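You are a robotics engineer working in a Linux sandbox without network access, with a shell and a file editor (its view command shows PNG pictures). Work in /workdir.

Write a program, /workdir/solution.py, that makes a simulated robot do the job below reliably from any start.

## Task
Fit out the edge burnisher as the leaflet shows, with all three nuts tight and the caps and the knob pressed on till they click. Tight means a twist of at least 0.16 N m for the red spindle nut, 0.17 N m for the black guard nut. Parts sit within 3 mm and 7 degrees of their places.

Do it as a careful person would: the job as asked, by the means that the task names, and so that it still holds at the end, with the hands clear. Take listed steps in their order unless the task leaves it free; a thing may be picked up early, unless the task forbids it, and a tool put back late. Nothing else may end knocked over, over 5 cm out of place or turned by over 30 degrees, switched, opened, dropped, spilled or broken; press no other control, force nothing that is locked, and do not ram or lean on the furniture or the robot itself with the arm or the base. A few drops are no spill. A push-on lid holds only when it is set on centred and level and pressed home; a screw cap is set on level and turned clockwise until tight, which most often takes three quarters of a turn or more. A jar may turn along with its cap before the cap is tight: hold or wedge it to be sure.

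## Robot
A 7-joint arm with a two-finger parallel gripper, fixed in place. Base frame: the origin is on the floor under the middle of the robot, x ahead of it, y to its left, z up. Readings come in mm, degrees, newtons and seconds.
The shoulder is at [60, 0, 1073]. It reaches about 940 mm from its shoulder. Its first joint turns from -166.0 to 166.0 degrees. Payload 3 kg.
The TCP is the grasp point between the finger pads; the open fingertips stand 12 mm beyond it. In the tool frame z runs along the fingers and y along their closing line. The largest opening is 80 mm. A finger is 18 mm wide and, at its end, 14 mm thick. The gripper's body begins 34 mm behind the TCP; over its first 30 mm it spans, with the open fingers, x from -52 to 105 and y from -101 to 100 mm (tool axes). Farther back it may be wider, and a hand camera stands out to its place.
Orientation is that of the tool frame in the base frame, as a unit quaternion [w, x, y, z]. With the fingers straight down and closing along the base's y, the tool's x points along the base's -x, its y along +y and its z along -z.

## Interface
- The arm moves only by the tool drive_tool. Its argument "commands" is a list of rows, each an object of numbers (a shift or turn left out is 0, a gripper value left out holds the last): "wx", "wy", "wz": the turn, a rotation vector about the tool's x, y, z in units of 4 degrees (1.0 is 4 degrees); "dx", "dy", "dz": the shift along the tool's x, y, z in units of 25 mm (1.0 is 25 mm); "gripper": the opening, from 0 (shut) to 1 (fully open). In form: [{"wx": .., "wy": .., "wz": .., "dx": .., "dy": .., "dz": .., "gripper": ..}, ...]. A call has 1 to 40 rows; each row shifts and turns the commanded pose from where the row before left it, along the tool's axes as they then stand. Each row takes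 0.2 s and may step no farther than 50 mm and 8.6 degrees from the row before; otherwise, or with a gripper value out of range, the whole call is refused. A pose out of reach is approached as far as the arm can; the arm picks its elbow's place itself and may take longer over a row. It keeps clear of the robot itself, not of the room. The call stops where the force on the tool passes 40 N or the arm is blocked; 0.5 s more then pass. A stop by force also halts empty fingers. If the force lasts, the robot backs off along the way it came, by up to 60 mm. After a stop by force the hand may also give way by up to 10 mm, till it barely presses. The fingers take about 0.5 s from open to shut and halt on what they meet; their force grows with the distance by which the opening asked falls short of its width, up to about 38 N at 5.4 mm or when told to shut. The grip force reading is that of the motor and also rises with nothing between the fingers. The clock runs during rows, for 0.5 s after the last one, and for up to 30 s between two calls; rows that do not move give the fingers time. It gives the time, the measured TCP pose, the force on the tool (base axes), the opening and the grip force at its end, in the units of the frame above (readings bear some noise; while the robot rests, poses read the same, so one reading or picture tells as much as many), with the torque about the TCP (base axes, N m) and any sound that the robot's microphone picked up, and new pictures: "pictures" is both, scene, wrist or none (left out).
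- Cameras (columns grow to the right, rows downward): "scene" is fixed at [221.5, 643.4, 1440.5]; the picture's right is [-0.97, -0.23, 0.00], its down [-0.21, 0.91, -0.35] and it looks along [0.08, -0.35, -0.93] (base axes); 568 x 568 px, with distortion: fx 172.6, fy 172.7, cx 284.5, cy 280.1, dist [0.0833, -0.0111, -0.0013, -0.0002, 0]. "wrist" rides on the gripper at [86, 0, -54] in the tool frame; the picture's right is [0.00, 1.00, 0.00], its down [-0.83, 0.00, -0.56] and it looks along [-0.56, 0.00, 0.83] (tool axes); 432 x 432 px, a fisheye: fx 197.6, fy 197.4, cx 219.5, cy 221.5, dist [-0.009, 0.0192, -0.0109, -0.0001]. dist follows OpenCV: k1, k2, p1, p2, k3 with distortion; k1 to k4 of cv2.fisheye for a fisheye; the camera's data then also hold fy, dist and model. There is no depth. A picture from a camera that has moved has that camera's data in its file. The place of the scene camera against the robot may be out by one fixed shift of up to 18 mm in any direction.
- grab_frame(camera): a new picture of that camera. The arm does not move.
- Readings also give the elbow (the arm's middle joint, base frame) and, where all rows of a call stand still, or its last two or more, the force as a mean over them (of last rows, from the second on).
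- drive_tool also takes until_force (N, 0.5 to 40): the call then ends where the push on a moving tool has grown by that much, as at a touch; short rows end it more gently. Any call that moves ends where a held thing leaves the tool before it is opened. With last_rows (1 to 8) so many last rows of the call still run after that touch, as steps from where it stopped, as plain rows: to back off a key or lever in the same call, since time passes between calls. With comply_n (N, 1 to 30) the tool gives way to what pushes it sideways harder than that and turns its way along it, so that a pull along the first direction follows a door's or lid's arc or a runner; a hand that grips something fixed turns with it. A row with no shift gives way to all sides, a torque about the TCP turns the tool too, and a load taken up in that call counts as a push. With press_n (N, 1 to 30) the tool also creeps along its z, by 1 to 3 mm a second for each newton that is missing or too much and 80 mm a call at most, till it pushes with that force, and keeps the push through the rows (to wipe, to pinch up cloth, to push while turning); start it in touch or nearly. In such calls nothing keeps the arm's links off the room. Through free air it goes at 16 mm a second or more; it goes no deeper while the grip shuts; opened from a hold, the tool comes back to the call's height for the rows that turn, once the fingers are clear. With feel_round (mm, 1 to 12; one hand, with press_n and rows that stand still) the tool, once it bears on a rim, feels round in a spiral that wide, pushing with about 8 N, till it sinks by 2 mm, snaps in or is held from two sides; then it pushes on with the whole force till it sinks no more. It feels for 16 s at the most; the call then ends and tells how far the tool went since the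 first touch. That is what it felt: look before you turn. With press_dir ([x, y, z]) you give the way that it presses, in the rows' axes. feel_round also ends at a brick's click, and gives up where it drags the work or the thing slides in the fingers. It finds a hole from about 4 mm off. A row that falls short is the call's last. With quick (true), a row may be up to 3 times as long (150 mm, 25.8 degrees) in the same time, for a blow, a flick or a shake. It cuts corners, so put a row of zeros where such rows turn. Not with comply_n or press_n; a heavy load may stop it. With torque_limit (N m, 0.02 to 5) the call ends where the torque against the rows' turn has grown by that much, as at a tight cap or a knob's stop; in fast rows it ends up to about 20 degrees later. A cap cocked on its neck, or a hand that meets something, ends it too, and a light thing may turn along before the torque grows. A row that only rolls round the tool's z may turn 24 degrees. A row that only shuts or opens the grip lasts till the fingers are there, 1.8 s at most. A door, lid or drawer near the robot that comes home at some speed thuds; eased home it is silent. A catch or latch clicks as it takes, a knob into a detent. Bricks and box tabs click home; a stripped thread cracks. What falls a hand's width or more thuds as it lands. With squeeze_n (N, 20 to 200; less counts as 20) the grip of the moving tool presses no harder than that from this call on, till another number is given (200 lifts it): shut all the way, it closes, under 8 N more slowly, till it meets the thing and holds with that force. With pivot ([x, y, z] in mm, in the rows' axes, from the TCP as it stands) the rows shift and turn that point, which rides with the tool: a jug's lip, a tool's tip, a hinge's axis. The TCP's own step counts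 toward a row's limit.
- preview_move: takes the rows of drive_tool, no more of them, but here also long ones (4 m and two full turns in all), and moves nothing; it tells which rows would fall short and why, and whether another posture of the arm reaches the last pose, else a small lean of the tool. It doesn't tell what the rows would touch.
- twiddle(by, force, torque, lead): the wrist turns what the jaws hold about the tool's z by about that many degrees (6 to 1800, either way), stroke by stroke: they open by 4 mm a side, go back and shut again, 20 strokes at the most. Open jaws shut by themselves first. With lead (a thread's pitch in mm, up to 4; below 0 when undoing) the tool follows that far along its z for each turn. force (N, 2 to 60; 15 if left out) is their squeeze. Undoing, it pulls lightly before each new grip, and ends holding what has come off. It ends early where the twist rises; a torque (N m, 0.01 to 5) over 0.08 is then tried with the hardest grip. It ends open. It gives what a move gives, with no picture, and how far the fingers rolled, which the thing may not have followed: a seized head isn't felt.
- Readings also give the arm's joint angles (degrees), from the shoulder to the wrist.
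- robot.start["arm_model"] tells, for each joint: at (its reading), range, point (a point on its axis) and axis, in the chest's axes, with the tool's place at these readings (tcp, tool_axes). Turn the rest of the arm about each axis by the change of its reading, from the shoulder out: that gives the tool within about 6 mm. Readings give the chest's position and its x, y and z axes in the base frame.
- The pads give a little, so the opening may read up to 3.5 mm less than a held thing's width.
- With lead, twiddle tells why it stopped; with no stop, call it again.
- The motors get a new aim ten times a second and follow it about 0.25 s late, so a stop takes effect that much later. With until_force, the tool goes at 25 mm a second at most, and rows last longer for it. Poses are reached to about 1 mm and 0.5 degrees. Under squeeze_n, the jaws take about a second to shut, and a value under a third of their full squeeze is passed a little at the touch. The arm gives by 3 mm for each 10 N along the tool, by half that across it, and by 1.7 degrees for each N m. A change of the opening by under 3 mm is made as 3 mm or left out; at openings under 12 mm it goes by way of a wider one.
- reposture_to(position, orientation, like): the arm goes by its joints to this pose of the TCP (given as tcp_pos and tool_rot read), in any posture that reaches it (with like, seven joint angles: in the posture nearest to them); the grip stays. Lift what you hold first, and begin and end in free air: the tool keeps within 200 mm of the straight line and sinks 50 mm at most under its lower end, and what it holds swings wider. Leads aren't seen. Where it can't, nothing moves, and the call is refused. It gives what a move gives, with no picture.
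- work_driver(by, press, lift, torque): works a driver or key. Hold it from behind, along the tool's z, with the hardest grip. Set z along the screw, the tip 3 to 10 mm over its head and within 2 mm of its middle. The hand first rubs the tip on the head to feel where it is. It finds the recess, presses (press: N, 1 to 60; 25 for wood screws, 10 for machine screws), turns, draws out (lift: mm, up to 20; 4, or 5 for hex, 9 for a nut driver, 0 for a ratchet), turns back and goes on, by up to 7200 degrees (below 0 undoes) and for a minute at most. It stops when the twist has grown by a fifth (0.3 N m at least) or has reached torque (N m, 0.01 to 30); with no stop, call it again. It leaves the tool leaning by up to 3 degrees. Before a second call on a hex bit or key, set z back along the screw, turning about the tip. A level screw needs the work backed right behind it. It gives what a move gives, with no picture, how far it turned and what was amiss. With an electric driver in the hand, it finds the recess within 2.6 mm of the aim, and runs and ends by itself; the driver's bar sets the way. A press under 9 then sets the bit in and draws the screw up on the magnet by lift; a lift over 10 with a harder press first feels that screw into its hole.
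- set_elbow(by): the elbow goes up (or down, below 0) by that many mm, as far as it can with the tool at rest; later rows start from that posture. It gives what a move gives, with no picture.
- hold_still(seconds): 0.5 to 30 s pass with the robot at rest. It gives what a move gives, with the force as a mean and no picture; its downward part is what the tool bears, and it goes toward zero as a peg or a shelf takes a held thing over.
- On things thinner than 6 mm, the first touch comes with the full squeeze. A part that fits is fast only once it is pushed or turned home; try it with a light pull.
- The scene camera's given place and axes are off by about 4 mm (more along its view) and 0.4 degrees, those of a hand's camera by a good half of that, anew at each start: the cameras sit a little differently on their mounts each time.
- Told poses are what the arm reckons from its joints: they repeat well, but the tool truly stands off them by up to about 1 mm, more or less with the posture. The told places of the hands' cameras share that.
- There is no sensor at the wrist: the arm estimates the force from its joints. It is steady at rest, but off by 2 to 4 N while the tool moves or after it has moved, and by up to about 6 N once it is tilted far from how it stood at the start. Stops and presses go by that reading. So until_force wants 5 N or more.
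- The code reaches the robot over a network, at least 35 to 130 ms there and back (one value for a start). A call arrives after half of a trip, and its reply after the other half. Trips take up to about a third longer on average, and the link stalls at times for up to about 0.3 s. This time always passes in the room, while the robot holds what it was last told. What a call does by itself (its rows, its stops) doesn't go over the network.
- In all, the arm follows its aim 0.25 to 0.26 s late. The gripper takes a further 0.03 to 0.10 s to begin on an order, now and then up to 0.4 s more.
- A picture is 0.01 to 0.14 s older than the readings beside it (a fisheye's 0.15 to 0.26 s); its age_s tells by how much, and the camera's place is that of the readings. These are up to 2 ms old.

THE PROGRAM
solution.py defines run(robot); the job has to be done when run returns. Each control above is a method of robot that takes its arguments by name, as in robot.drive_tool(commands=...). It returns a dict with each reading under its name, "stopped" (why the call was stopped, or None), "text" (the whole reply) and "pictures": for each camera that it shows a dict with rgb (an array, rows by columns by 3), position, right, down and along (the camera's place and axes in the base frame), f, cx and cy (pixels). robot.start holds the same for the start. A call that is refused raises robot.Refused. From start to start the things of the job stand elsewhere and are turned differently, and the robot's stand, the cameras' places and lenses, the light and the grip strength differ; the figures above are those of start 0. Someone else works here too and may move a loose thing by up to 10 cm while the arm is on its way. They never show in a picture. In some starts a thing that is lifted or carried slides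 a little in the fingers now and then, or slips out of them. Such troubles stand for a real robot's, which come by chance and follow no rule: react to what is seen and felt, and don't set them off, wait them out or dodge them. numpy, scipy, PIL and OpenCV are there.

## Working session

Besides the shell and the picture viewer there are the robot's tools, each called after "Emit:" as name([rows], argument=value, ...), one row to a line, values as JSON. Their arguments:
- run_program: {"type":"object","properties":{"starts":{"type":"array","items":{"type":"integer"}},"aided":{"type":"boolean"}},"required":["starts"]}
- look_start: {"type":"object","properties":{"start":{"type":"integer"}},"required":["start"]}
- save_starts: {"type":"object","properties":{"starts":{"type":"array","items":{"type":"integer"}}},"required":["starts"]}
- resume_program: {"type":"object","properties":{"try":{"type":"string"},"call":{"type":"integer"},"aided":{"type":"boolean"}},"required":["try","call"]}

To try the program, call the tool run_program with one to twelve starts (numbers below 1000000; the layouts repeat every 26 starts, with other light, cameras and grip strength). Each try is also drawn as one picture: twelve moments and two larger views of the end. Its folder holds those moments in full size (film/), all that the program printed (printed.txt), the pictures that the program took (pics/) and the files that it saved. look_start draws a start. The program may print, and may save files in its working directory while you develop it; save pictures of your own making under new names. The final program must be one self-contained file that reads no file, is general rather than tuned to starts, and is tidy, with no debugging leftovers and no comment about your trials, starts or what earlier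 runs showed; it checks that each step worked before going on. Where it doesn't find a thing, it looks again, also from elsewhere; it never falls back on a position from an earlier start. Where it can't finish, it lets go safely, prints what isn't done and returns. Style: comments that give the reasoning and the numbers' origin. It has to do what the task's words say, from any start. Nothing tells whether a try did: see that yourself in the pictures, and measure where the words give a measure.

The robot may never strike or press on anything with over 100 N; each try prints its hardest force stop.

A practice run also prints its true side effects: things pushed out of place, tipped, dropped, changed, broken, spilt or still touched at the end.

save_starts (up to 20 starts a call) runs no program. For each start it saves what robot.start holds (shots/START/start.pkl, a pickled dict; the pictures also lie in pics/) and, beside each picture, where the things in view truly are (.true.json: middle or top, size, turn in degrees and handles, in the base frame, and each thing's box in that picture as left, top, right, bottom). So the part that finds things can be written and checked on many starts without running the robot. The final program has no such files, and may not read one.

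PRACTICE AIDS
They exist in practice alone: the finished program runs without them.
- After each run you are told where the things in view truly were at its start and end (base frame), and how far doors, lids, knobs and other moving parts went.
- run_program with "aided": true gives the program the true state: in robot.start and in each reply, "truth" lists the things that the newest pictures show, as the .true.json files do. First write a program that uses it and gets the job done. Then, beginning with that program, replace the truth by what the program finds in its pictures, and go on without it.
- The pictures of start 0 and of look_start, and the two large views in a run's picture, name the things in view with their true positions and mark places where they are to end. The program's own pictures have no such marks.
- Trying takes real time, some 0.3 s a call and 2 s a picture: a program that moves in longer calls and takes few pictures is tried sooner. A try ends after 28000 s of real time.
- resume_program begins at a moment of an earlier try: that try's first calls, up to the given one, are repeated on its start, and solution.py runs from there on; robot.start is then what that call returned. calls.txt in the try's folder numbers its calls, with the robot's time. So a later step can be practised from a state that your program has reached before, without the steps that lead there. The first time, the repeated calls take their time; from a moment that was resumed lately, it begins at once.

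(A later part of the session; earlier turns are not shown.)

View /tmp/a.png

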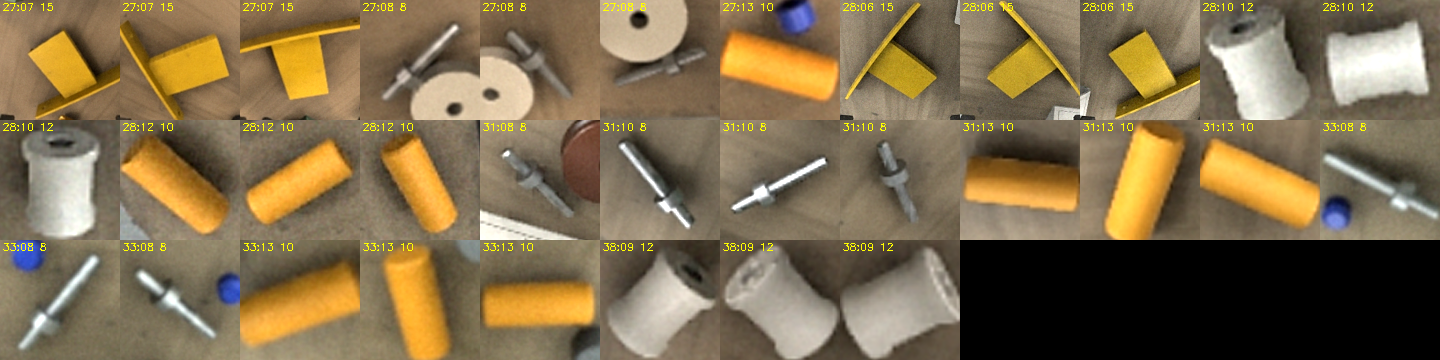

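```bash
cd /workdir && wc -l src/*.py && cat dev/build.sh && cat src/a_geo.py src/b_arm.py
```

```text
   78 src/a_geo.py
  184 src/b_arm.py
  185 src/c_view.py
  172 src/d_parts.py
  100 src/e_find.py
  101 src/f_bench.py
  590 src/g_job.py
   45 src/t_dev.py
 1455 total
cd /workdir; cat src/[a-s]_*.py src/t_dev.py > solution.py; python3 -c "import solution"
import copy
import math
from collections import Counter, namedtuple
from contextlib import suppress
from functools import cached_property

import cv2
import numpy as np
from scipy import ndimage
from scipy.spatial.transform import Rotation

UP = np.array([0.0, 0.0, 1.0])
TABLE = 740.0           # height of the bench top
DECK = 800.0            # height of the burnisher's top face


class Trouble(Exception):
    """A step did not go as planned; the caller may look again and retry."""


class OutOfReach(Trouble):
    """The arm fell short of a pose."""


# ---------------------------------------------------------------- geometry

def rotz(deg):
    c, s = math.cos(math.radians(deg)), math.sin(math.radians(deg))
    return np.array([[c, -s, 0], [s, c, 0], [0, 0, 1]])


def roty(deg):
    c, s = math.cos(math.radians(deg)), math.sin(math.radians(deg))
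    return np.array([[c, 0, s], [0, 1, 0], [-s, 0, c]])


def heading(deg):
    return rotz(deg)[:, 0]


def bearing(v):
    return math.degrees(math.atan2(v[1], v[0]))


def wrap(deg, middle=0.0):
    return (deg - middle + 180) % 360 - 180 + middle


def unit(v):
    return v / (np.linalg.norm(v, axis=-1, keepdims=True) + 1e-9)


def dot(a, b):
    return (a * b).sum(-1)


def flat(v):
    return math.hypot(v[0], v[1])


def at_height(p, z):
    return np.array([p[0], p[1], z], float)


def hand_axes(yaw, lean=0.0):
    """Fingers down and closing level, the camera looking toward `yaw`.
    A positive lean lifts the camera and points the fingers to its side."""
    return rotz(yaw) @ np.diag([-1.0, 1.0, -1.0]) @ roty(lean)


def yaw_and_lean(axes):
    yaw = bearing(axes[:, 1]) - 90
    return yaw, math.degrees(math.atan2(-axes[:, 2] @ heading(yaw), -axes[2, 2]))


def fingertip(lean):
    """How far the lowest corner of a finger hangs under the TCP."""
    return 12 * math.cos(math.radians(lean)) + 9.5 * abs(math.sin(math.radians(lean)))


# ---------------------------------------------------------------- the arm

class Arm:
    """Drives the tool to poses. Rows are relative to the commanded pose, so that is tracked here."""

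    def __init__(self, robot):
        self.robot = robot
        self.reply = robot.start
        self.shoulder = np.array(robot.start["chest position"]) + robot.start["arm_model"]["point"][0]
        self.opening = 80.0
        self.sounds = []
        self.adopt()

    def measured(self):
        w, x, y, z = self.reply["tool_rot"]
        return np.array(self.reply["tcp_pos"], float), Rotation.from_quat([x, y, z, w]).as_matrix()

    def adopt(self):
        self.p, self.axes = self.measured()

    @property
    def width(self):
        return self.reply["gripper_width"]

    def note(self, reply):
        self.reply = reply
        self.sounds += [line for line in reply["text"].split("\n") if line.startswith("heard")]
        return reply

    def posture(self, p, axes):
        """For tool poses reached with the elbow up: wrist centre, forearm direction, joint angles, and
        the room left to the arm's limits (about mm or degrees, negative when out of reach).
        The link lengths and the elbow's offsets (as angles) are those of arm_model."""
        upper, fore = 326.6, 392.8
        # The wrist centre lies on a circle round the tool's axis; the last joint's angle says where.
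        roll = np.radians(np.arange(-224.0, 135, 4))
        x, y, z = (axes[..., None, :, i] for i in range(3))
        link = y * np.sin(roll)[:, None] - x * np.cos(roll)[:, None]
        wrist = p[..., None, :] - 207 * z - 88 * link - self.shoulder
        span = np.linalg.norm(wrist, axis=-1)
        out = unit(wrist)
        dip = np.arccos(np.clip((span ** 2 + fore ** 2 - upper ** 2) / (2 * span * fore), -1, 1)) + 0.212
        forearm = out * np.cos(dip)[..., None] - unit(UP - out * out[..., 2:]) * np.sin(dip)[..., None]
        slope, side, hinge = np.arccos(out[..., 2]), unit(np.cross(UP, out)), np.cross(link, z)
        lift = slope - np.arccos(np.clip((span ** 2 + upper ** 2 - fore ** 2) / (2 * span * upper), -1, 1)) - 0.255
        q = np.degrees(np.stack([np.arctan2(out[..., 1], out[..., 0]), lift, 0 * lift, slope + dip - lift,
                                 np.arctan2(dot(np.cross(side, hinge), forearm), dot(side, hinge)),
                                 np.arctan2(dot(forearm, link), dot(forearm, z)), roll + 0 * lift], -1))
        # With the forearm nearly in line with the tool, the wrist flips unless it is level.
        room = np.min([717 - span, 171 - q[..., 3], q[..., 5] + 23, 170 - q[..., 5], 158 - abs(q[..., 6] + 45),
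                       np.maximum(q[..., 5] - 8, 40 - abs(q[..., 4]))], 0)
        # The wrist's hinge has to stand square to the forearm; of the two ways, take the unflipped one.
        best = np.argmax(0.1 * dot(hinge, side) - abs(dot(hinge, forearm)), -1)[..., None, None]
        wrist, forearm, q, room = (np.take_along_axis(a, best, -2)[..., 0, :] for a in (wrist, forearm, q, room[..., None]))
        return wrist + self.shoulder, forearm, q, room[..., 0]

    def reposture(self, p, axes):
        """Goes by the joints to the elbow-up posture of a pose."""
        x, y, z, w = map(float, Rotation.from_matrix(axes).as_quat())
        try:
            self.note(self.robot.reposture_to(position=p.tolist(), orientation=[w, x, y, z], like=self.posture(p, axes)[2].tolist()))
            self.p, self.axes = p, axes
        except self.robot.Refused:
            self.note(self.robot.set_elbow(by=200))

    def straighten(self):
        """Rows let the upper arm twist away bit by bit until poses fall out of reach; this undoes it.
        The tool dips on the way, by under a millimetre for each degree, so it rises first."""
        twist = abs(self.reply["joint angles"][2])
        if twist > 20:
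            self.go(self.p + 0.7 * twist * UP)
            self.reposture(self.p, self.axes)

    def untangle(self):
        """After falling short: up and in as far as it can, and then by the joints to an easy posture."""
        turn, radius = self.polar(self.p, self.axes)[:2]
        with suppress(OutOfReach):
            self.go(at_height(self.p + (np.clip(radius, 450, 600) - radius) * heading(turn), max(self.p[2] + 100, 1050)))
        self.reposture(*self.from_polar(turn, 520, 1080, 45, 0))

    def rows(self, poses, step=45.0, turn=8.0):
        """Rows through the poses in straight legs, each with the pose that it leads to."""
        p, axes, out = self.p, self.axes, []
        for goal, goal_axes in poses:
            spin = Rotation.from_matrix(axes.T @ goal_axes).as_rotvec(degrees=True)
            n = max(1, math.ceil(np.linalg.norm(goal - p) / step), math.ceil(np.linalg.norm(spin) / turn))
            shift = (goal - p) / n
            for _ in range(n):
                numbers = [*(axes.T @ shift / 25), *(spin / n / 4)]
                p, axes = p + shift, axes @ Rotation.from_rotvec(spin / n, degrees=True).as_matrix()
                out.append((dict(zip(("dx", "dy", "dz", "wx", "wy", "wz"), map(float, numbers))), p, axes))
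        return out

    def follow(self, poses, step=45.0, opening=None, rest=False, turn=8.0, **options):
        """Moves through free air; anything that ends the move early is trouble."""
        rows = self.rows(poses + poses[-1:] * rest, step, turn)
        if opening is not None and opening != self.opening:
            rows[0][0]["gripper"] = opening / 80
            self.opening = opening
        for i in range(0, len(rows), 40):
            reply = self.note(self.robot.drive_tool(commands=[r[0] for r in rows[i:i + 40]], **options))
            if reply["stopped"] or "out of reach" in reply["text"]:
                self.adopt()
                raise Trouble(reply["stopped"].split(";")[0]) if reply["stopped"] else OutOfReach("a pose is out of reach")
            self.p, self.axes = rows[i:i + 40][-1][1:]
        if rest:    # The tool rests within a millimetre of its aim, so the reading slowly cures any error in the tracking.
            p, axes = self.measured()
            self.p = self.p + 0.3 * (p - self.p)
            self.axes = self.axes @ Rotation.from_rotvec(0.3 * Rotation.from_matrix(self.axes.T @ axes).as_rotvec()).as_matrix()

    def go(self, p, axes=None, **options):
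        self.follow([(np.array(p, float), self.axes if axes is None else axes)], **options)

    def settle(self, p, axes, point):
        """Brings a point of the tool to within a quarter of a millimetre of where the pose puts it.
        The joints stick by up to a millimetre, so each correction comes with a small hop."""
        self.go(p, axes, step=15, rest=True)
        for _ in range(6):
            at, now = self.measured()
            miss, twist = p + axes @ point - at - now @ point, Rotation.from_matrix(axes @ now.T).as_rotvec()
            if flat(miss) < 0.25 and np.linalg.norm(twist) < math.radians(0.35):
                break
            turn = Rotation.from_rotvec(0.7 * twist).as_matrix()
            goal = self.p + 0.8 * at_height(miss, 0) + self.axes @ point - turn @ self.axes @ point
            self.follow([(self.p + 2 * UP, self.axes), (goal, turn @ self.axes)], rest=True)

    def touch(self, shift, force=7.0, step=2.0):
        """Moves slowly by `shift` unless it meets something; tells whether it did."""
        start, way, rows = self.p, unit(shift), self.rows([(self.p + shift, self.axes)], step)
        for i in range(0, len(rows), 40):
            reply = self.note(self.robot.drive_tool(commands=[r[0] for r in rows[i:i + 40]], until_force=force))
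            if reply["stopped"]:
                self.p = start + way * ((self.measured()[0] - start) @ way)
                return True
        self.p = start + shift
        return False

    def press(self, force, seconds=2.0, **options):
        """Pushes straight down."""
        self.note(self.robot.drive_tool(commands=[{}] * round(seconds / 0.2), press_n=force,
                                        press_dir=(-self.axes[2]).tolist(), **options))
        self.adopt()

    def wind(self, p, axes, torque):
        """Turns slowly toward a pose; tells whether the twist against it grew by `torque`."""
        rows = self.rows([(p, axes)], turn=2)
        reply = self.note(self.robot.drive_tool(commands=[r[0] for r in rows], torque_limit=torque))
        self.p, self.axes = self.measured() if reply["stopped"] else (p, axes)
        return "torque" in (reply["stopped"] or "")

    def jaws(self, opening):
        self.opening = opening
        self.note(self.robot.drive_tool(commands=[{"gripper": opening / 80}, {}, {}]))

    def pinch(self, width, squeeze):
        """Shuts on something about `width` wide, in the smallest steps that the fingers make, so as not to strike it."""
        steps = [{"gripper": max(width + more, 0) / 80} for more in (6, 3, 0, -3) if 12 < width + more < self.opening]
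        self.opening = 0
        self.note(self.robot.drive_tool(commands=steps + [{"gripper": 0}, {}, {}], squeeze_n=squeeze))

    def polar(self, p, axes):
        """Bearing and distance from the shoulder, height, yaw against that bearing (unwrapped
        as the last joint has it) and lean."""
        yaw, lean = yaw_and_lean(axes)
        turn, roll = bearing(p - self.shoulder), self.posture(p, axes)[2][6]
        return np.array([turn, flat(p - self.shoulder), p[2], wrap(yaw - turn, -roll), lean])

    def from_polar(self, turn, radius, z, yaw, lean):
        return at_height(self.shoulder + radius * heading(turn), z), hand_axes(turn + yaw, lean)

    def arc(self, stops):
        """Poses between polar stops: these keep off the robot's own column and the wrist's end stop."""
        poses = []
        for a, b in zip(stops, stops[1:]):
            d = b - a
            length = math.hypot(math.radians(d[0]) * max(a[1], b[1]), d[1], d[2])
            n = max(1, math.ceil(length / 44), math.ceil(math.hypot(d[0] + d[3], d[4]) / 7.9))
            poses += [self.from_polar(*(a + d * (i + 1) / n)) for i in range(n)]
        return poses

    def picture(self):
        return View(self.robot.grab_frame(camera="wrist")["pictures"]["wrist"], self.width)
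```

```bash
cd /workdir && cat src/c_view.py src/d_parts.py
```

```text
# ---------------------------------------------------------------- pictures

class View:
    """One picture from the wrist camera, taken with the fingers `width` apart."""

    def __init__(self, shot, width):
        self.rgb, self.width = shot["rgb"], width
        u, _, vt = np.linalg.svd(np.array([shot["right"], shot["down"], shot["along"]], float).T)
        self.told = np.array(shot["position"], float), u @ vt
        self.p, self.axes = self.told
        self.f = np.array([shot["f"], shot["fy"]])
        self.centre = np.array([shot["cx"], shot["cy"]])
        self.k = np.array(shot["dist"], float)

    def remount(self, mount):
        """Applies the camera's shift (mm) and turn (degrees) on its mount, in its own axes."""
        p, axes = self.told
        self.p = p + axes @ mount[:3]
        self.axes = axes @ Rotation.from_rotvec(mount[3:], degrees=True).as_matrix()
        return self

    def seen_from(self, origin, axes):
        """The same picture, with its camera given in another frame."""
        view = copy.copy(self)
        view.p, view.axes = (self.p - origin) @ axes, axes.T @ self.axes
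        return view

    def project(self, points):
        q = (points - self.p) @ self.axes
        r = np.hypot(q[..., 0], q[..., 1]) + 1e-9
        t = np.arctan2(r, q[..., 2])
        t2, k = t * t, self.k
        return q[..., :2] * (t * (1 + t2 * (k[0] + t2 * (k[1] + t2 * (k[2] + t2 * k[3])))) / r)[..., None] * self.f + self.centre

    def on_level(self, pixels, z):
        """Where the rays through these pixels meet the level z."""
        matrix = np.array([[self.f[0], 0, self.centre[0]], [0, self.f[1], self.centre[1]], [0, 0, 1]])
        xy = cv2.fisheye.undistortPoints(np.asarray(pixels, float).reshape(-1, 1, 2), matrix, self.k)[:, 0]
        rays = np.c_[xy, np.ones(len(xy))] @ self.axes.T
        return self.p + rays * ((z - self.p[2]) / np.minimum(rays[:, 2], -1e-3))[:, None]

    def clear(self, pixels):
        """Which pixels show the room: inside the lens's circle, and off the fingers and the hand's body."""
        u, v = pixels[..., 0] - self.centre[0], pixels[..., 1] - self.centre[1]
        between = (abs(u) < 0.82 * self.width - 3) & (v < 112)
        return (np.hypot(u, v + 5) < 204) & ((v < 36) | between)

    def sample(self, image, pixels, how=cv2.INTER_LINEAR):
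        grid = pixels.reshape(-1, pixels.shape[-2], 2).astype(np.float32)
        return cv2.remap(image, grid, None, how).reshape(pixels.shape[:-1] + image.shape[2:])

    @cached_property
    def tones(self):
        """The picture on a scale that weighs dark and bright edges more alike."""
        return np.sqrt(cv2.GaussianBlur(self.rgb.astype(np.float32), (0, 0), 0.6) + 4)

    @cached_property
    def gradients(self):
        return [cv2.Sobel(self.tones, -1, 1 - i, i, scale=1 / 8) for i in (0, 1)]

    @cached_property
    def colours(self):
        """Per pixel, against the bench's wood: log of red/green, of blue/green, and of brightness.
        The wood is the commonest warm colour in sight, so this takes out the camera's cast, and its
        brightness is taken locally, which takes out soft shadows."""
        logs = np.log(cv2.GaussianBlur(self.rgb.astype(np.float32), (0, 0), 0.7) + 6)
        tint, bright = logs[..., [0, 2]] - logs[..., [1]], logs[..., 1]
        room = self.clear(np.dstack(np.indices(bright.shape)[::-1]))
        hand = np.median(tint[-50:-25, 170:270], (0, 1))        # the hand's body is a neutral grey
        seen = tint[room]
        wood = hand + [0.095, -0.14]                            # and the wood is this much warmer
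        for radius in (0.12, 0.06):
            near = np.linalg.norm(seen - wood, axis=1) < radius
            wood = np.median(seen[near], 0) if near.sum() > 500 else wood
        tint = tint - wood
        weight = (room & (np.linalg.norm(tint, axis=2) < 0.07)).astype(np.float32) + 1e-4
        local = cv2.GaussianBlur(bright * weight, (0, 0), 9) / cv2.GaussianBlur(weight, (0, 0), 9)
        return np.dstack([tint, bright - local]).astype(np.float32)

    @cached_property
    def foreign(self):
        """From 0 on wood to 1 on anything else. The grain strays by about 0.04 in tint."""
        return np.clip(np.linalg.norm(self.colours / np.float32([0.1, 0.11, 0.6]), axis=2) * 1.4 - 0.8, 0, 1)

    def trace(self, points, tangents):
        """The pixels of an outline, and the directions along and across it."""
        pixels = self.project(points)
        along = unit(self.project(points + 0.3 * tangents) - pixels)
        return pixels, along, along[..., ::-1] * [1, -1]

    def edges(self, points, tangents, reach):
        """For points of an outline: the strongest edge within `reach` pixels across it,
        the direction across, and a weight that is zero where there is no edge."""
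        pixels, along, across = self.trace(points, tangents)
        steps = np.arange(-reach - 1, reach + 1.01, 0.5)
        line = pixels[:, None] + steps[:, None] * across[:, None]
        profile = sum(self.sample(self.tones, line + s * along[:, None], cv2.INTER_CUBIC) for s in (-1, 0, 1)) / 3
        slope = np.linalg.norm(profile[:, 2:] - profile[:, :-2], axis=2)
        n, i = np.arange(len(points)), np.argmax(slope[:, 1:-1], 1) + 1
        a, b, c = slope[n, i - 1], slope[n, i], slope[n, i + 1]
        offset = steps[i + 1] + 0.25 * (a - c) / np.minimum(a - 2 * b + c, -1e-6)
        good = (b >= a) & (b >= c) & (b > 0.2) & self.clear(pixels)
        return pixels + across * np.where(good, offset, 0)[:, None], across, np.where(good, np.minimum(b, 1.5) / 1.5, 0)


# ---------------------------------------------------------------- fitting outlines to pictures
# An outline is an array of points with their tangents, n x 6.

def circle(x, y, z, radius, n=24):
    c, s = np.cos(np.arange(n) * 2 * np.pi / n), np.sin(np.arange(n) * 2 * np.pi / n)
    return np.c_[x + radius * c, y + radius * s, z + 0 * c, -s, c, 0 * c]


def line(a, b, n):
    a, b = np.array(a, float), np.array(b, float)
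    return np.c_[a + (np.arange(n)[:, None] + 0.5) / n * (b - a), np.tile(unit(b - a), (n, 1))]


def flanks(eye, x, y, low, high, radius, n=8):
    """The two sides of an upright cylinder as seen from `eye`."""
    gap = eye - [x, y, 0]
    spread = math.degrees(math.acos(min(1.0, radius / (flat(gap) + 1e-6))))
    feet = [[x, y, 0] + radius * heading(bearing(gap) + s * spread) for s in (1, -1)]
    return np.vstack([line(at_height(f, low), at_height(f, high), n) for f in feet])


def turned(pose):
    """The axes of a pose (x, y, z, yaw, tilt about the base's x, tilt about its y)."""
    tilt = Rotation.from_rotvec(pose[..., [4, 5, 3]] * [1, 1, 0], degrees=True)
    return (tilt * Rotation.from_rotvec(pose[..., 3:4] * UP, degrees=True)).as_matrix()


def contrast(views, outline, usual, poses):
    """For poses that lie close to a usual one: how much contrast the outline runs along."""
    axes, score = turned(poses).transpose(0, 2, 1), np.zeros(len(poses))
    for view in views:
        shape = outline((view.p - usual[:3]) @ turned(usual))
        shape = shape[view.clear(view.project(shape[:, :3] @ turned(usual).T + usual[:3]))]
        if len(shape):
            pixels, _, across = view.trace(shape[:, :3] @ axes + poses[:, None, :3], shape[:, 3:] @ axes)
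            slope = sum(view.sample(g, pixels) * across[..., [i]] for i, g in enumerate(view.gradients))
            score += np.sqrt(np.linalg.norm(slope, axis=-1)).sum(1)
    return score


def fit(views, outline, pose, leeway, reaches=(1.5, 1.5), mount=None):
    """Moves a thing's outline onto the edges in the views. `outline(eye)` gives it in the thing's own
    frame, `leeway` how far each number of the pose is expected to be off (0 holds it). With `mount`,
    the camera's mount is fitted too. Returns the pose (and mount), and the share of the outline
    that found an edge within 0.7 pixels, a weak edge counting for less."""
    start = np.r_[pose, [] if mount is None else mount].astype(float)
    leeway = np.r_[leeway, [] if mount is None else [8, 8, 8, 1, 1, 1]].astype(float)
    loose, x, share = np.flatnonzero(leeway), start.copy(), 0.0

    def misses(x, found):
        axes, out = turned(x), []
        for view, (points, edge, across, _) in zip(views, found):
            if mount is not None:
                view.remount(x[6:])
            out.append(dot(view.project(points @ axes.T + x[:3]) - edge, across))
        return np.concatenate(out)

    for reach in reaches:
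        axes, found, in_sight = turned(x), [], 0
        for view in views:
            if mount is not None:
                view.remount(x[6:])
            shape = outline((view.p - x[:3]) @ axes)
            points = shape[:, :3] @ axes.T + x[:3]
            found.append((shape[:, :3], *view.edges(points, shape[:, 3:] @ axes.T, reach)))
            in_sight += view.clear(view.project(points)).sum()
        strength = np.concatenate([f[3] for f in found])
        miss = misses(x, found)
        slopes = np.stack([(misses(x + 0.02 * np.eye(len(x))[i], found) - miss) / 0.02 for i in loose], 1)
        step = np.zeros(len(loose))
        for scale in np.geomspace(reach, reach / 5, 6):
            # Cauchy weights shed the edges of other things. A point counts as good to half a pixel.
            weight = 4 * strength / (1 + ((miss + slopes @ step) / scale) ** 2)
            step = np.linalg.solve(slopes.T * weight @ slopes + np.diag(leeway[loose] ** -2.0),
                                   (start - x)[loose] / leeway[loose] ** 2 - slopes.T * weight @ miss)
        x[loose] += step
        share = strength[abs(misses(x, found)) < 0.7].sum() / max(in_sight, 20)
    return x, share


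# ---------------------------------------------------------------- the things
# A shape is a few upright solids, each x, y, half length, half width, radius, bottom, top.
# The sizes were measured in close-up pictures from several sides.

def tier(radius, low, high, x=0.0, y=0.0):
    return [x, y, 0, 0, radius, low, high]


def box(x0, x1, y0, y1, low, high):
    return [(x0 + x1) / 2, (y0 + y1) / 2, (x1 - x0) / 2, (y1 - y0) / 2, 0, low, high]


def gaps(points, solids):
    """How far points lie beside, below and above each solid."""
    x, y, a, b, radius, low, high = solids.T
    dx, dy, z = abs(points[..., :1] - x) - a, abs(points[..., 1:2] - y) - b, points[..., 2:]
    return np.hypot(np.maximum(dx, 0), np.maximum(dy, 0)) + np.minimum(np.maximum(dx, dy), 0) - radius, low - z, z - high


# A way to hold a part: where the TCP goes in its frame, how high the fingertips stay above its foot,
# the directions that the camera may look in, and the width between the pads.
Grip = namedtuple("Grip", "x y tips yaws width")


class Kind:
    """What the parts of one kind share. `colour` is on the scale of View.colours."""

    def __init__(self, name, solids, holes=(), colour=None, grips=(), squeeze=200):
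        self.name, self.solids, self.holes = name, np.array(solids, float), holes
        self.colour, self.grips, self.squeeze = colour, grips, squeeze
        self.height = self.solids[:, 6].max()
        self.radius = max(math.hypot(abs(x) + a, abs(y) + b) + r for x, y, a, b, r, _, _ in solids)
        self.round = not self.solids[:, :4].any()

    def hides(self, points, eye):
        """Which points the shape hides from `eye`."""
        rays = points[:, None] + unit(eye - points)[:, None] * np.arange(1, 2 * max(self.radius, self.height), 1.5)[:, None]
        return (np.max(gaps(rays, self.solids), 0) < -0.1).any((1, 2))

    def outline(self, eye):
        shape = [circle(*hole, 12) for hole in self.holes]
        for x, y, a, b, radius, low, high in self.solids:
            if radius:
                n = 24 if radius > 6 else 12
                shape += [circle(x, y, low, radius, n), circle(x, y, high, radius, n),
                          flanks(eye, x, y, low, high, radius, math.ceil((high - low) / 5))]
                continue
            corners = [np.array([x + i * a, y + j * b, 0]) for i, j in ((1, 1), (-1, 1), (-1, -1), (1, -1))]
            for c, d in zip(corners, corners[1:] + corners[:1]):
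                shape += [line(c + z * UP, d + z * UP, math.ceil(flat(d - c) / 7)) for z in (low, high)]
                shape += [line(c + low * UP, c + high * UP, math.ceil((high - low) / 7))]
        shape = np.vstack(shape)
        joints = (np.max(gaps(shape[:, :3], self.solids), 0) < 0.1).sum(1) > 1
        return shape[~self.hides(shape[:, :3], eye) & ~joints]

    @cached_property
    def core(self):
        """Points well inside the shape, whose picture shows its colour from any side."""
        points = np.random.default_rng(0).uniform([-self.radius] * 2 + [0], [self.radius] * 2 + [self.height], (4000, 3))
        return points[np.max(gaps(points, self.solids), 0).min(1) < -1][:80]


def turned_part(name, tiers, bore, tips, colour, **more):
    width = 2 * max(radius for radius, _, high in tiers if high > tips)
    return Kind(name, [tier(*t) for t in tiers], [(0, 0, tiers[-1][2], bore)] if bore else [], colour,
                [Grip(0, 0, tips, range(0, 360, 10), width)], **more)


# Tall parts are held high, so that the fingers stay above whatever they go into.
COLLAR = turned_part("drive collar", [(17.8, 0, 9.6)], 5.0, 1.5, (-0.12, 0.18, 0.25))
FELT = turned_part("felt wheel", [(27.9, 0, 15.8)], 4.9, 2, (-0.09, 0.12, 0.6))
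SPACER = turned_part("spacer", [(11.6, 0, 9.6)], 5.0, 1.5, (0.12, -0.57, 0.0))
DARK = turned_part("dark wheel", [(26.5, 0, 22)], 5.1, 2, (0.22, 0.0, -0.5))
PALE = turned_part("pale wheel", [(22.8, 0, 21.7)], 4.9, 2, (0.11, -0.2, 0.2))
FLANGE = turned_part("top flange", [(15.9, 0, 8.8)], 5.4, 1.5, (-0.1, 0.18, -0.55))
RED_NUT = turned_part("spindle nut", [(8, 0, 4.5), (14.5, 4.5, 15.2)], 3.7, 3, (0.97, 0.07, -0.6))
NUT = turned_part("guard nut", [(7, 0, 5), (11.9, 5, 15)], 2.6, 3, (-0.1, 0.18, -0.55))
AXLE = turned_part("guide axle", [(3, 0, 19), (9, 19, 27), (3.5, 27, 66)], 0, 38, (-0.09, 0.14, -0.05))
SPOOL = turned_part("guide spool", [(12.8, 0, 31.8)], 3.7, 14, (-0.09, 0.11, 0.4))
CAP = turned_part("axle cap", [(7.8, 0, 9.5), (5.2, 9.5, 13.2)], 0, 2.5, (-0.3, 0.86, -0.45))
KNOB = turned_part("speed knob", [(13, 0, 17.2)], 0, 3.5, (-0.13, 0.2, 0.05))
SOCKET = turned_part("wax socket", [(13.8, 0, 36)], 11, 22, (0.22, -0.76, -0.45))
WAX = turned_part("wax stick", [(10.2, 0, 51.6)], 0, 34.5, (0.26, -0.82, 0.0), squeeze=20)

# These two are fitted in their first grip; the others only serve to bring them within better reach.
PAN = Kind("dust pan", [box(-35.2, 35.2, -26.5, 52, 0, 3), box(-35.2, -32, -26.5, 52, 0, 30),
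                        box(32, 35.2, -26.5, 52, 0, 30), box(-35.2, 35.2, 48.8, 52, 0, 30),
                        box(-35.2, 35.2, -26.5, -23.3, 0, 30), box(-40, 40, -29.5, -26.5, 0, 34), box(-11.6, 11.6, -50.7, -29.5, 9, 27)],
           colour=(-0.11, 0.17, 0.15),
           grips=[Grip(0, -44, 12, (90, 270), 23.3), Grip(0, -37, 12, (0, 180), 27.5), Grip(0, 50.4, 14, (0, 180), 3.2),
                  Grip(33.6, 12, 14, (90, 270), 3.2), Grip(-33.6, 12, 14, (90, 270), 3.2)])
GUARD = Kind("guard", [box(-85, 85, -15, 15, 0, 3.3), box(-27, 27, -2.5, 1.5, 3, 92),
                       box(-27, -24, -15, -2.5, 3, 92), box(24, 27, -15, -2.5, 3, 92)],
             [(-68, 0, 3.3, 3.4), (68, 0, 3.3, 3.4)], (0.11, -1.3, 0.05),
             [Grip(0, -6, 68, (90, 270), 54)] + [Grip(x, -0.5, 80, (0, 180), 4) for x in (0, 9, -9)])
BLOCK = Kind("block", [box(-45, 45, -20, 20, 0, 26)], [(-27, 0, 26, 4.4), (27, 0, 26, 4.4)], (0.04, -0.14, 0.25))
KIT = [PAN, COLLAR, FELT, SPACER, DARK, PALE, FLANGE, RED_NUT, GUARD, NUT, NUT, AXLE, AXLE, SPOOL, SPOOL, CAP, CAP,
       KNOB, SOCKET, WAX]

# The leaflet leans back by 30 degrees from its foot, here as a flight of steps.
LEAFLET = Kind("leaflet", [box(-215, 215, 0.577 * (z - 20), 200, 0, z) for z in range(20, 300, 20)])

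# In the burnisher's frame the origin is the middle of its top; x runs to the right and y to the back.
SPINDLE, RECESS, SHAFT = (0, 2.5), (-124, -1), (124, -1)
STUDS, AXLE_HOLES = [(68, 52.4), (-68, 52.4)], [(75, -45), (-75, -45)]


class Housing(Kind):
    def outline(self, eye):
        """Only the crisp edges: the rim of the top, its three holes and the spindle."""
        return np.vstack([line([-147, y, 0], [147, y, 0], 40) for y in (71, -71)]
                         + [line([x, -68, 0], [x, 68, 0], 20) for x in (150, -150)]
                         + [circle(*hole, 0, 3.3, 12) for hole in AXLE_HOLES]
                         + [circle(*RECESS, 0, 14), flanks(eye, *SPINDLE, 8, 84, 4.9, 12)])


BURNISHER = Housing("burnisher", [box(-150, 150, -71, 71, -60, 0), box(-172, 172, -14, 14, -60, -50),     # with lugs
                                  box(75, 97, 71, 112, -60, -25),                                         # the lead
                                  tier(5, 0, 108, *SPINDLE), tier(3, 0, 11, *SHAFT)]
                    + [tier(3, 0, 18, *stud) for stud in STUDS])


class Thing:
    """Something of a kind at a pose: x, y, z of its foot, yaw, and two tilts."""

    def __init__(self, kind, p, yaw=0.0):
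        self.kind, self.pose = kind, np.array([*p, yaw, 0, 0], float)

    @property
    def p(self):
        return self.pose[:3]

    @property
    def yaw(self):
        return self.pose[3]

    def world(self, points):
        return np.asarray(points, float) @ turned(self.pose).T + self.p

    def local(self, points):
        return (points - self.p) @ turned(self.pose)

    def overlaps(self, other):
        return np.max(gaps(self.local(other.world(other.kind.core)), self.kind.solids), 0).min() < 0

    def refit(self, views, span, leeway=(1, 1, 0, 1, 0, 0)):
        """Slides it by up to `span` onto its edges in the views; returns the share of them that was found."""
        pixel = np.linalg.norm(views[0].p - self.p) / views[0].f[0]
        for reach, step in ((span, 1.5 * pixel), (pixel, pixel / 2)) if span else ():
            shifts = step * np.arange(-round(reach / step), round(reach / step) + 1)
            yaws = [0] if self.kind.round else np.degrees(shifts / self.kind.radius)
            poses = self.pose + np.stack(np.meshgrid(shifts, shifts, 0, yaws, 0, 0), -1).reshape(-1, 6)
            self.pose = poses[np.argmax(contrast(views, self.kind.outline, self.pose, poses))]
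        self.pose, share = fit(views, self.kind.outline, self.pose, np.multiply(leeway, [1, 1, 1, not self.kind.round, 1, 1]))
        return share

    def stray(self, view, shifts):
        """The shift that fits a picture best, if that is half as good again as staying put; else zero."""
        shifts = np.vstack([np.zeros(3), shifts])
        scores = contrast([view], self.kind.outline, self.pose, self.pose + np.pad(shifts, ((0, 0), (0, 3))))
        return shifts[np.argmax(scores)] * (scores.max() > 1.5 * scores[0])

    def colour(self, views):
        return np.median([np.median(v.sample(v.colours, v.project(self.world(self.kind.core))), 0) for v in views], 0)

    def off_colour(self, views):
        """How far its colour is from its kind's; up to 1 is usual. Strong tints vary more, as does brightness."""
        usual = np.array(self.kind.colour)
        spread = 0.07 + 0.22 * math.hypot(*usual[:2])
        return np.linalg.norm((self.colour(views) - usual) / [spread, spread, 0.5])
```

```bash
cd /workdir && cat src/e_find.py src/f_bench.py
```

```text
# ---------------------------------------------------------------- finding things on the bench

def find_burnisher(view):
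    """A first idea of its pose from the largest green patch, or None."""
    red, blue = view.colours[..., 0], view.colours[..., 1]
    green = (red < -0.2) & (red + 0.8 * blue < -0.12) & view.clear(np.dstack(np.indices(red.shape)[::-1]))
    labels, count = ndimage.label(ndimage.binary_opening(green, np.ones((5, 5))))
    if not count:
        return None
    patch = np.argwhere(labels == 1 + np.argmax(np.bincount(labels.ravel())[1:]))[:, ::-1]
    centre, (a, b), yaw = cv2.minAreaRect(view.on_level(patch, DECK - 5)[:, :2].astype(np.float32))
    if not 220 < max(a, b) < 400:
        return None
    yaw = yaw if a > b else yaw - 90
    return Thing(BURNISHER, at_height(centre, DECK), yaw if heading(yaw + 90)[:2] @ centre > 0 else yaw + 180)


class Survey:
    """Maps the bench from several views: a spot is taken only if hardly any view sees wood through it."""

    STEP = 2.0

    def __init__(self, views, burnisher):
        self.views, self.burnisher = views, burnisher
        self.grid = np.stack(np.meshgrid(np.arange(-700, 700, self.STEP), np.arange(-300, 400, self.STEP), 0), -1)[:, :, 0]
        self.low = self.taken(TABLE + 6)
        labels, _ = ndimage.label(~self.low)
        wood = np.argwhere(labels == 1 + np.argmax(np.bincount(labels.ravel())[1:]))[:, ::-1]
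        self.top = cv2.fillConvexPoly(np.zeros(labels.shape, np.uint8), cv2.convexHull(wood.astype(np.int32)), 1) > 0
        self.open = ndimage.binary_erosion(self.top, iterations=2) & (gaps(self.grid, BURNISHER.solids)[0].min(-1) > 4)

    def taken(self, z):
        points, votes = self.burnisher.world(self.grid + (z - DECK) * UP), []
        for view in self.views:
            pixels = view.project(points)
            steep = np.linalg.norm(points - view.p, axis=2) < 1.8 * (view.p[2] - z)
            votes.append(np.where(view.clear(pixels) & steep, view.sample(view.foreign, pixels), 2))
        votes = np.sort(votes, 0)
        return np.take_along_axis(votes, (votes < 2).sum(0, keepdims=True) // 4, 0)[0] > 0.5

    def patches(self):
        labels, count = ndimage.label(ndimage.binary_opening(ndimage.binary_fill_holes(self.low & self.open), iterations=2))
        return [self.grid[labels == i + 1] for i in range(count)]

    def leaflet(self):
        """Its foot is the straight front edge of the large patch behind the burnisher."""
        patch = max(self.patches(), key=lambda points: (points[:, 1] > 100).sum())
        xs = np.unique(patch[:, 0])
        front = np.array([[x, patch[patch[:, 0] == x, 1].min(), 0] for x in xs])
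        tries = [(abs((front - p) @ heading(yaw + 90)) < 4, yaw) for p in front[::10] for yaw in range(-40, 41)]
        on_line, yaw = max(tries, key=lambda t: t[0].sum())
        if on_line.sum() * self.STEP < 150:
            return None
        foot = (front[on_line][0] + front[on_line][-1]) / 2 - 4 * heading(yaw + 90)
        return Thing(LEAFLET, self.burnisher.world(foot + (TABLE - DECK) * UP), self.burnisher.yaw + yaw)

    def standing(self, kind, point, yaw=0.0):
        return Thing(kind, self.burnisher.world(point + (TABLE - DECK) * UP), self.burnisher.yaw + yaw)

    def guesses(self, kinds):
        """Things that might stand on the patches. Round ones stand where a patch is widest; white and
        steel sides can pass for wood, so the levels of an axle's collar and a spool's top count too."""
        for z, group in ((6, [k for k in kinds if k.round]), (23, {AXLE} & kinds), (31, {SPOOL} & kinds)):
            solid = ndimage.binary_fill_holes(self.taken(TABLE + z) & self.open)
            depth = ndimage.gaussian_filter(ndimage.distance_transform_edt(solid), 1) * self.STEP
            labels, _ = ndimage.label(solid)
            small = np.bincount(labels.ravel())[labels] * self.STEP ** 2 < 15000
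            peaks = (depth > ndimage.maximum_filter(depth, 11) - 0.3) & (depth > 2.5) & small
            labels, count = ndimage.label(peaks)
            for spot in ndimage.center_of_mass(peaks, labels, range(1, count + 1)):
                i, j = np.round(spot).astype(int)
                yield from (self.standing(k, self.grid[i, j]) for k in group if abs(k.radius - depth[i, j] - 1.5) < 4 + 0.2 * k.radius)
        for patch in self.patches():
            if 1500 < len(patch) * self.STEP ** 2 < 15000:
                for kind in (k for k in kinds if not k.round):
                    yield from (self.standing(kind, point, yaw) for point, yaw in self.footings(kind, patch))

    def close_guesses(self, kinds, known):
        """Things that touch make one patch, so these are tried all over the patches and round their rims,
        wherever there is room for them. An axle may also hang by its collar on the block."""
        near = ndimage.binary_dilation(self.low, iterations=3) & self.top
        for kind in kinds:
            for point in self.grid[::3, ::3][near[::3, ::3]]:
                guesses = [self.standing(kind, point + z * UP) for z in ((0, 7) if kind is AXLE else (0,))]
                yield from [g for g in guesses if not any(t.overlaps(g) for t in known if flat(t.p - g.p) < t.kind.radius + 30)][:1]

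    def spots(self):
        """Places on the bench top, well away from its edges."""
        inner = ndimage.distance_transform_edt(np.pad(self.top, 1))[1:-1, 1:-1] * self.STEP > 70
        return self.burnisher.world(self.grid[::10, ::10][inner[::10, ::10]] + (TABLE - DECK) * UP)

    def footings(self, kind, patch):
        """The two poses, half a turn apart, in which the kind's footprint covers a patch best."""
        patch, best = patch[::3], []
        for yaws in (range(0, 180, 4), range(180, 360, 4)):
            tries = [(patch.mean(0) + shift * heading(yaw + 90), yaw) for yaw in yaws for shift in range(-16, 17, 4)]
            best.append(max(tries, key=lambda t: (gaps((patch - t[0]) @ rotz(t[1]), kind.solids)[0].min(1) < 1).sum()))
        return best


# ---------------------------------------------------------------- what is where, and where the hand fits

def skin(x0, x1, y0, y1, z0, z1, step):
    """Points on the faces of a box."""
    ticks = [np.linspace(a, b, math.ceil((b - a) / step) + 1) for a, b in ((x0, x1), (y0, y1), (z0, z1))]
    points = np.stack(np.meshgrid(*ticks), -1).reshape(-1, 3)
    return points[((points == [x0, y0, z0]) | (points == [x1, y1, z1])).any(1)]


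# The hand in the tool's frame, measured in the scene camera's pictures.
PALM = np.vstack([skin(-20, 20, -102, 102, -75, -34, 8), skin(-45, 45, -102, 102, -165, -75, 15),
                  skin(-53, -20, -17, 17, -75, -45, 8),                                           # the plug
                  skin(20, 70, -10, 10, -90, -69, 10), skin(70, 109, -14, 14, -90, -49, 9)])      # the camera
FINGER = np.vstack([skin(-9.5, 9.5, 0, 14.5, -7, 12, 5), skin(-9.5, 9.5, 0, 26, -34, -7, 7)])
# The forearm and wrist as balls of one radius: across along the wrist's hinge, and back from its centre.
BALL, FOREARM = 56.0, np.array([[across, back] for across in (-74, -37, 0, 37, 74) for back in (0, 60, 120, 180)])

Pose = namedtuple("Pose", "score p axes")          # of the tool; a score under zero rules it out


class Bench:
    """What is known to stand where."""

    def __init__(self, arm):
        self.arm, self.fixed, self.loose, self.spots = arm, [], [], None
        self.refuted = []       # guesses that a close look did not bear out

    @property
    def things(self):
        return self.fixed + self.loose

    def views_of(self, thing, views):
        """The four nearest views that have a free sight of it."""
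        middle = thing.world([0, 0, thing.kind.height / 2])
        views = sorted((v for v in views if v.clear(v.project(middle))), key=lambda v: np.linalg.norm(v.p - middle))
        return [v for v in views[:8] if not any(t.kind.hides(t.local(middle[None]), t.local(v.p))[0]
                                                for t in self.fixed if t.kind.height > 50)][:4]

    def identify(self, survey, wanted):
        """Fits each guess to the views and keeps the best ones that do not overlap, as many of each kind as wanted."""
        def rated(guesses, tolerance=2.5):
            for guess in guesses:
                views = self.views_of(guess, survey.views)
                if views and guess.off_colour(views) < tolerance:
                    share = guess.refit(views, 4 if guess.kind.round else 8)
                    yield share - 0.15 * max(0, guess.off_colour(views) - 0.8), guess

        def keep(found):
            def rank(score, thing):
                return 0.2 * sum(t.kind is thing.kind and flat(t.p - thing.p) < 8 for t in self.refuted) - score

            for score, thing in sorted(found, key=lambda f: rank(*f)):
                if score > 0.2 and left[thing.kind] and not any(other.overlaps(thing) for other in self.loose):
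                    left[thing.kind] -= 1
                    self.loose.append(thing)

        left, self.loose = Counter([*wanted, BLOCK]), []
        keep(rated(survey.guesses(set(left))))
        keep(rated(survey.close_guesses([kind for kind in +left if kind.round], self.things), 1.2))

    def clearance(self, p, axes, opening, things, load=None):
        """For tool poses: how far the hand, the wrist and a load (points in the tool's frame) stay from
        the things. Heights are known better than places, so they count double."""
        finger = FINGER + [0, opening / 2, 0]
        hand = np.vstack([PALM, finger, finger * [1, -1, 1]] + ([] if load is None else [load]))
        wrist, forearm, _, _ = self.arm.posture(p, axes)
        hinge = unit(np.cross(p - wrist, axes[..., 2]))
        points = np.concatenate([p[:, None] + np.vstack([hand, -185 * UP, -245 * UP]) @ axes.transpose(0, 2, 1),
                                 wrist[:, None] + FOREARM @ np.stack([hinge, -forearm], 1)], 1)
        radii = np.where(np.arange(points.shape[1]) < len(hand), 0, BALL)
        least = np.where((points[..., 2] - radii).min(1) < TABLE + 1, -1.0, 50.0)
        for thing in things:
            i, j = np.nonzero(points[..., 2] - radii < thing.p[2] + thing.kind.height + 25)
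            near = np.hypot(*(points[i, j, :2] - thing.p[:2]).T) < thing.kind.radius + radii[j] + 50
            if near.any():
                i, j = i[near], j[near]
                beside, _, above = gaps(thing.local(points[i, j]), thing.kind.solids)
                gap = np.where(radii[j, None], np.hypot(beside.clip(0), above.clip(0)) - BALL, np.maximum(beside, 2 * above))
                np.minimum.at(least, i, gap.min(1))
        return least

    def poses(self, way, grip, lean, things):
        """For each direction of a grip, the tool's pose at the last of the part's poses `way`, rated by
        the worst of them: 3 mm of clearance are needed and 14 are plenty, and likewise some spare reach."""
        scores = []
        for part in way:
            p = np.tile(part.world([grip.x, grip.y, grip.tips + fingertip(lean)]), (len(grip.yaws), 1))
            axes = np.array([hand_axes(part.yaw + yaw, lean) for yaw in grip.yaws])
            room = np.min([self.arm.posture(q, axes)[3] for q in (p, p * [1, 1, 0] + 960 * UP)], 0)
            clear, ok = np.zeros(len(p)), room > 2
            if ok.any():
                clear[ok] = self.clearance(p[ok], axes[ok], opening_for(grip), things)
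                clear[ok] *= self.clearance(p[ok], axes[ok], opening_for(grip), [part]) > 2
            scores.append(np.where(clear > 3, np.minimum(clear, 14) + 0.15 * np.minimum(room, 30), -1))
        return [Pose(*pose) for pose in zip(np.min(scores, 0), p, axes)]


def opening_for(grip):
    return min(80.0, grip.width + 12)
```

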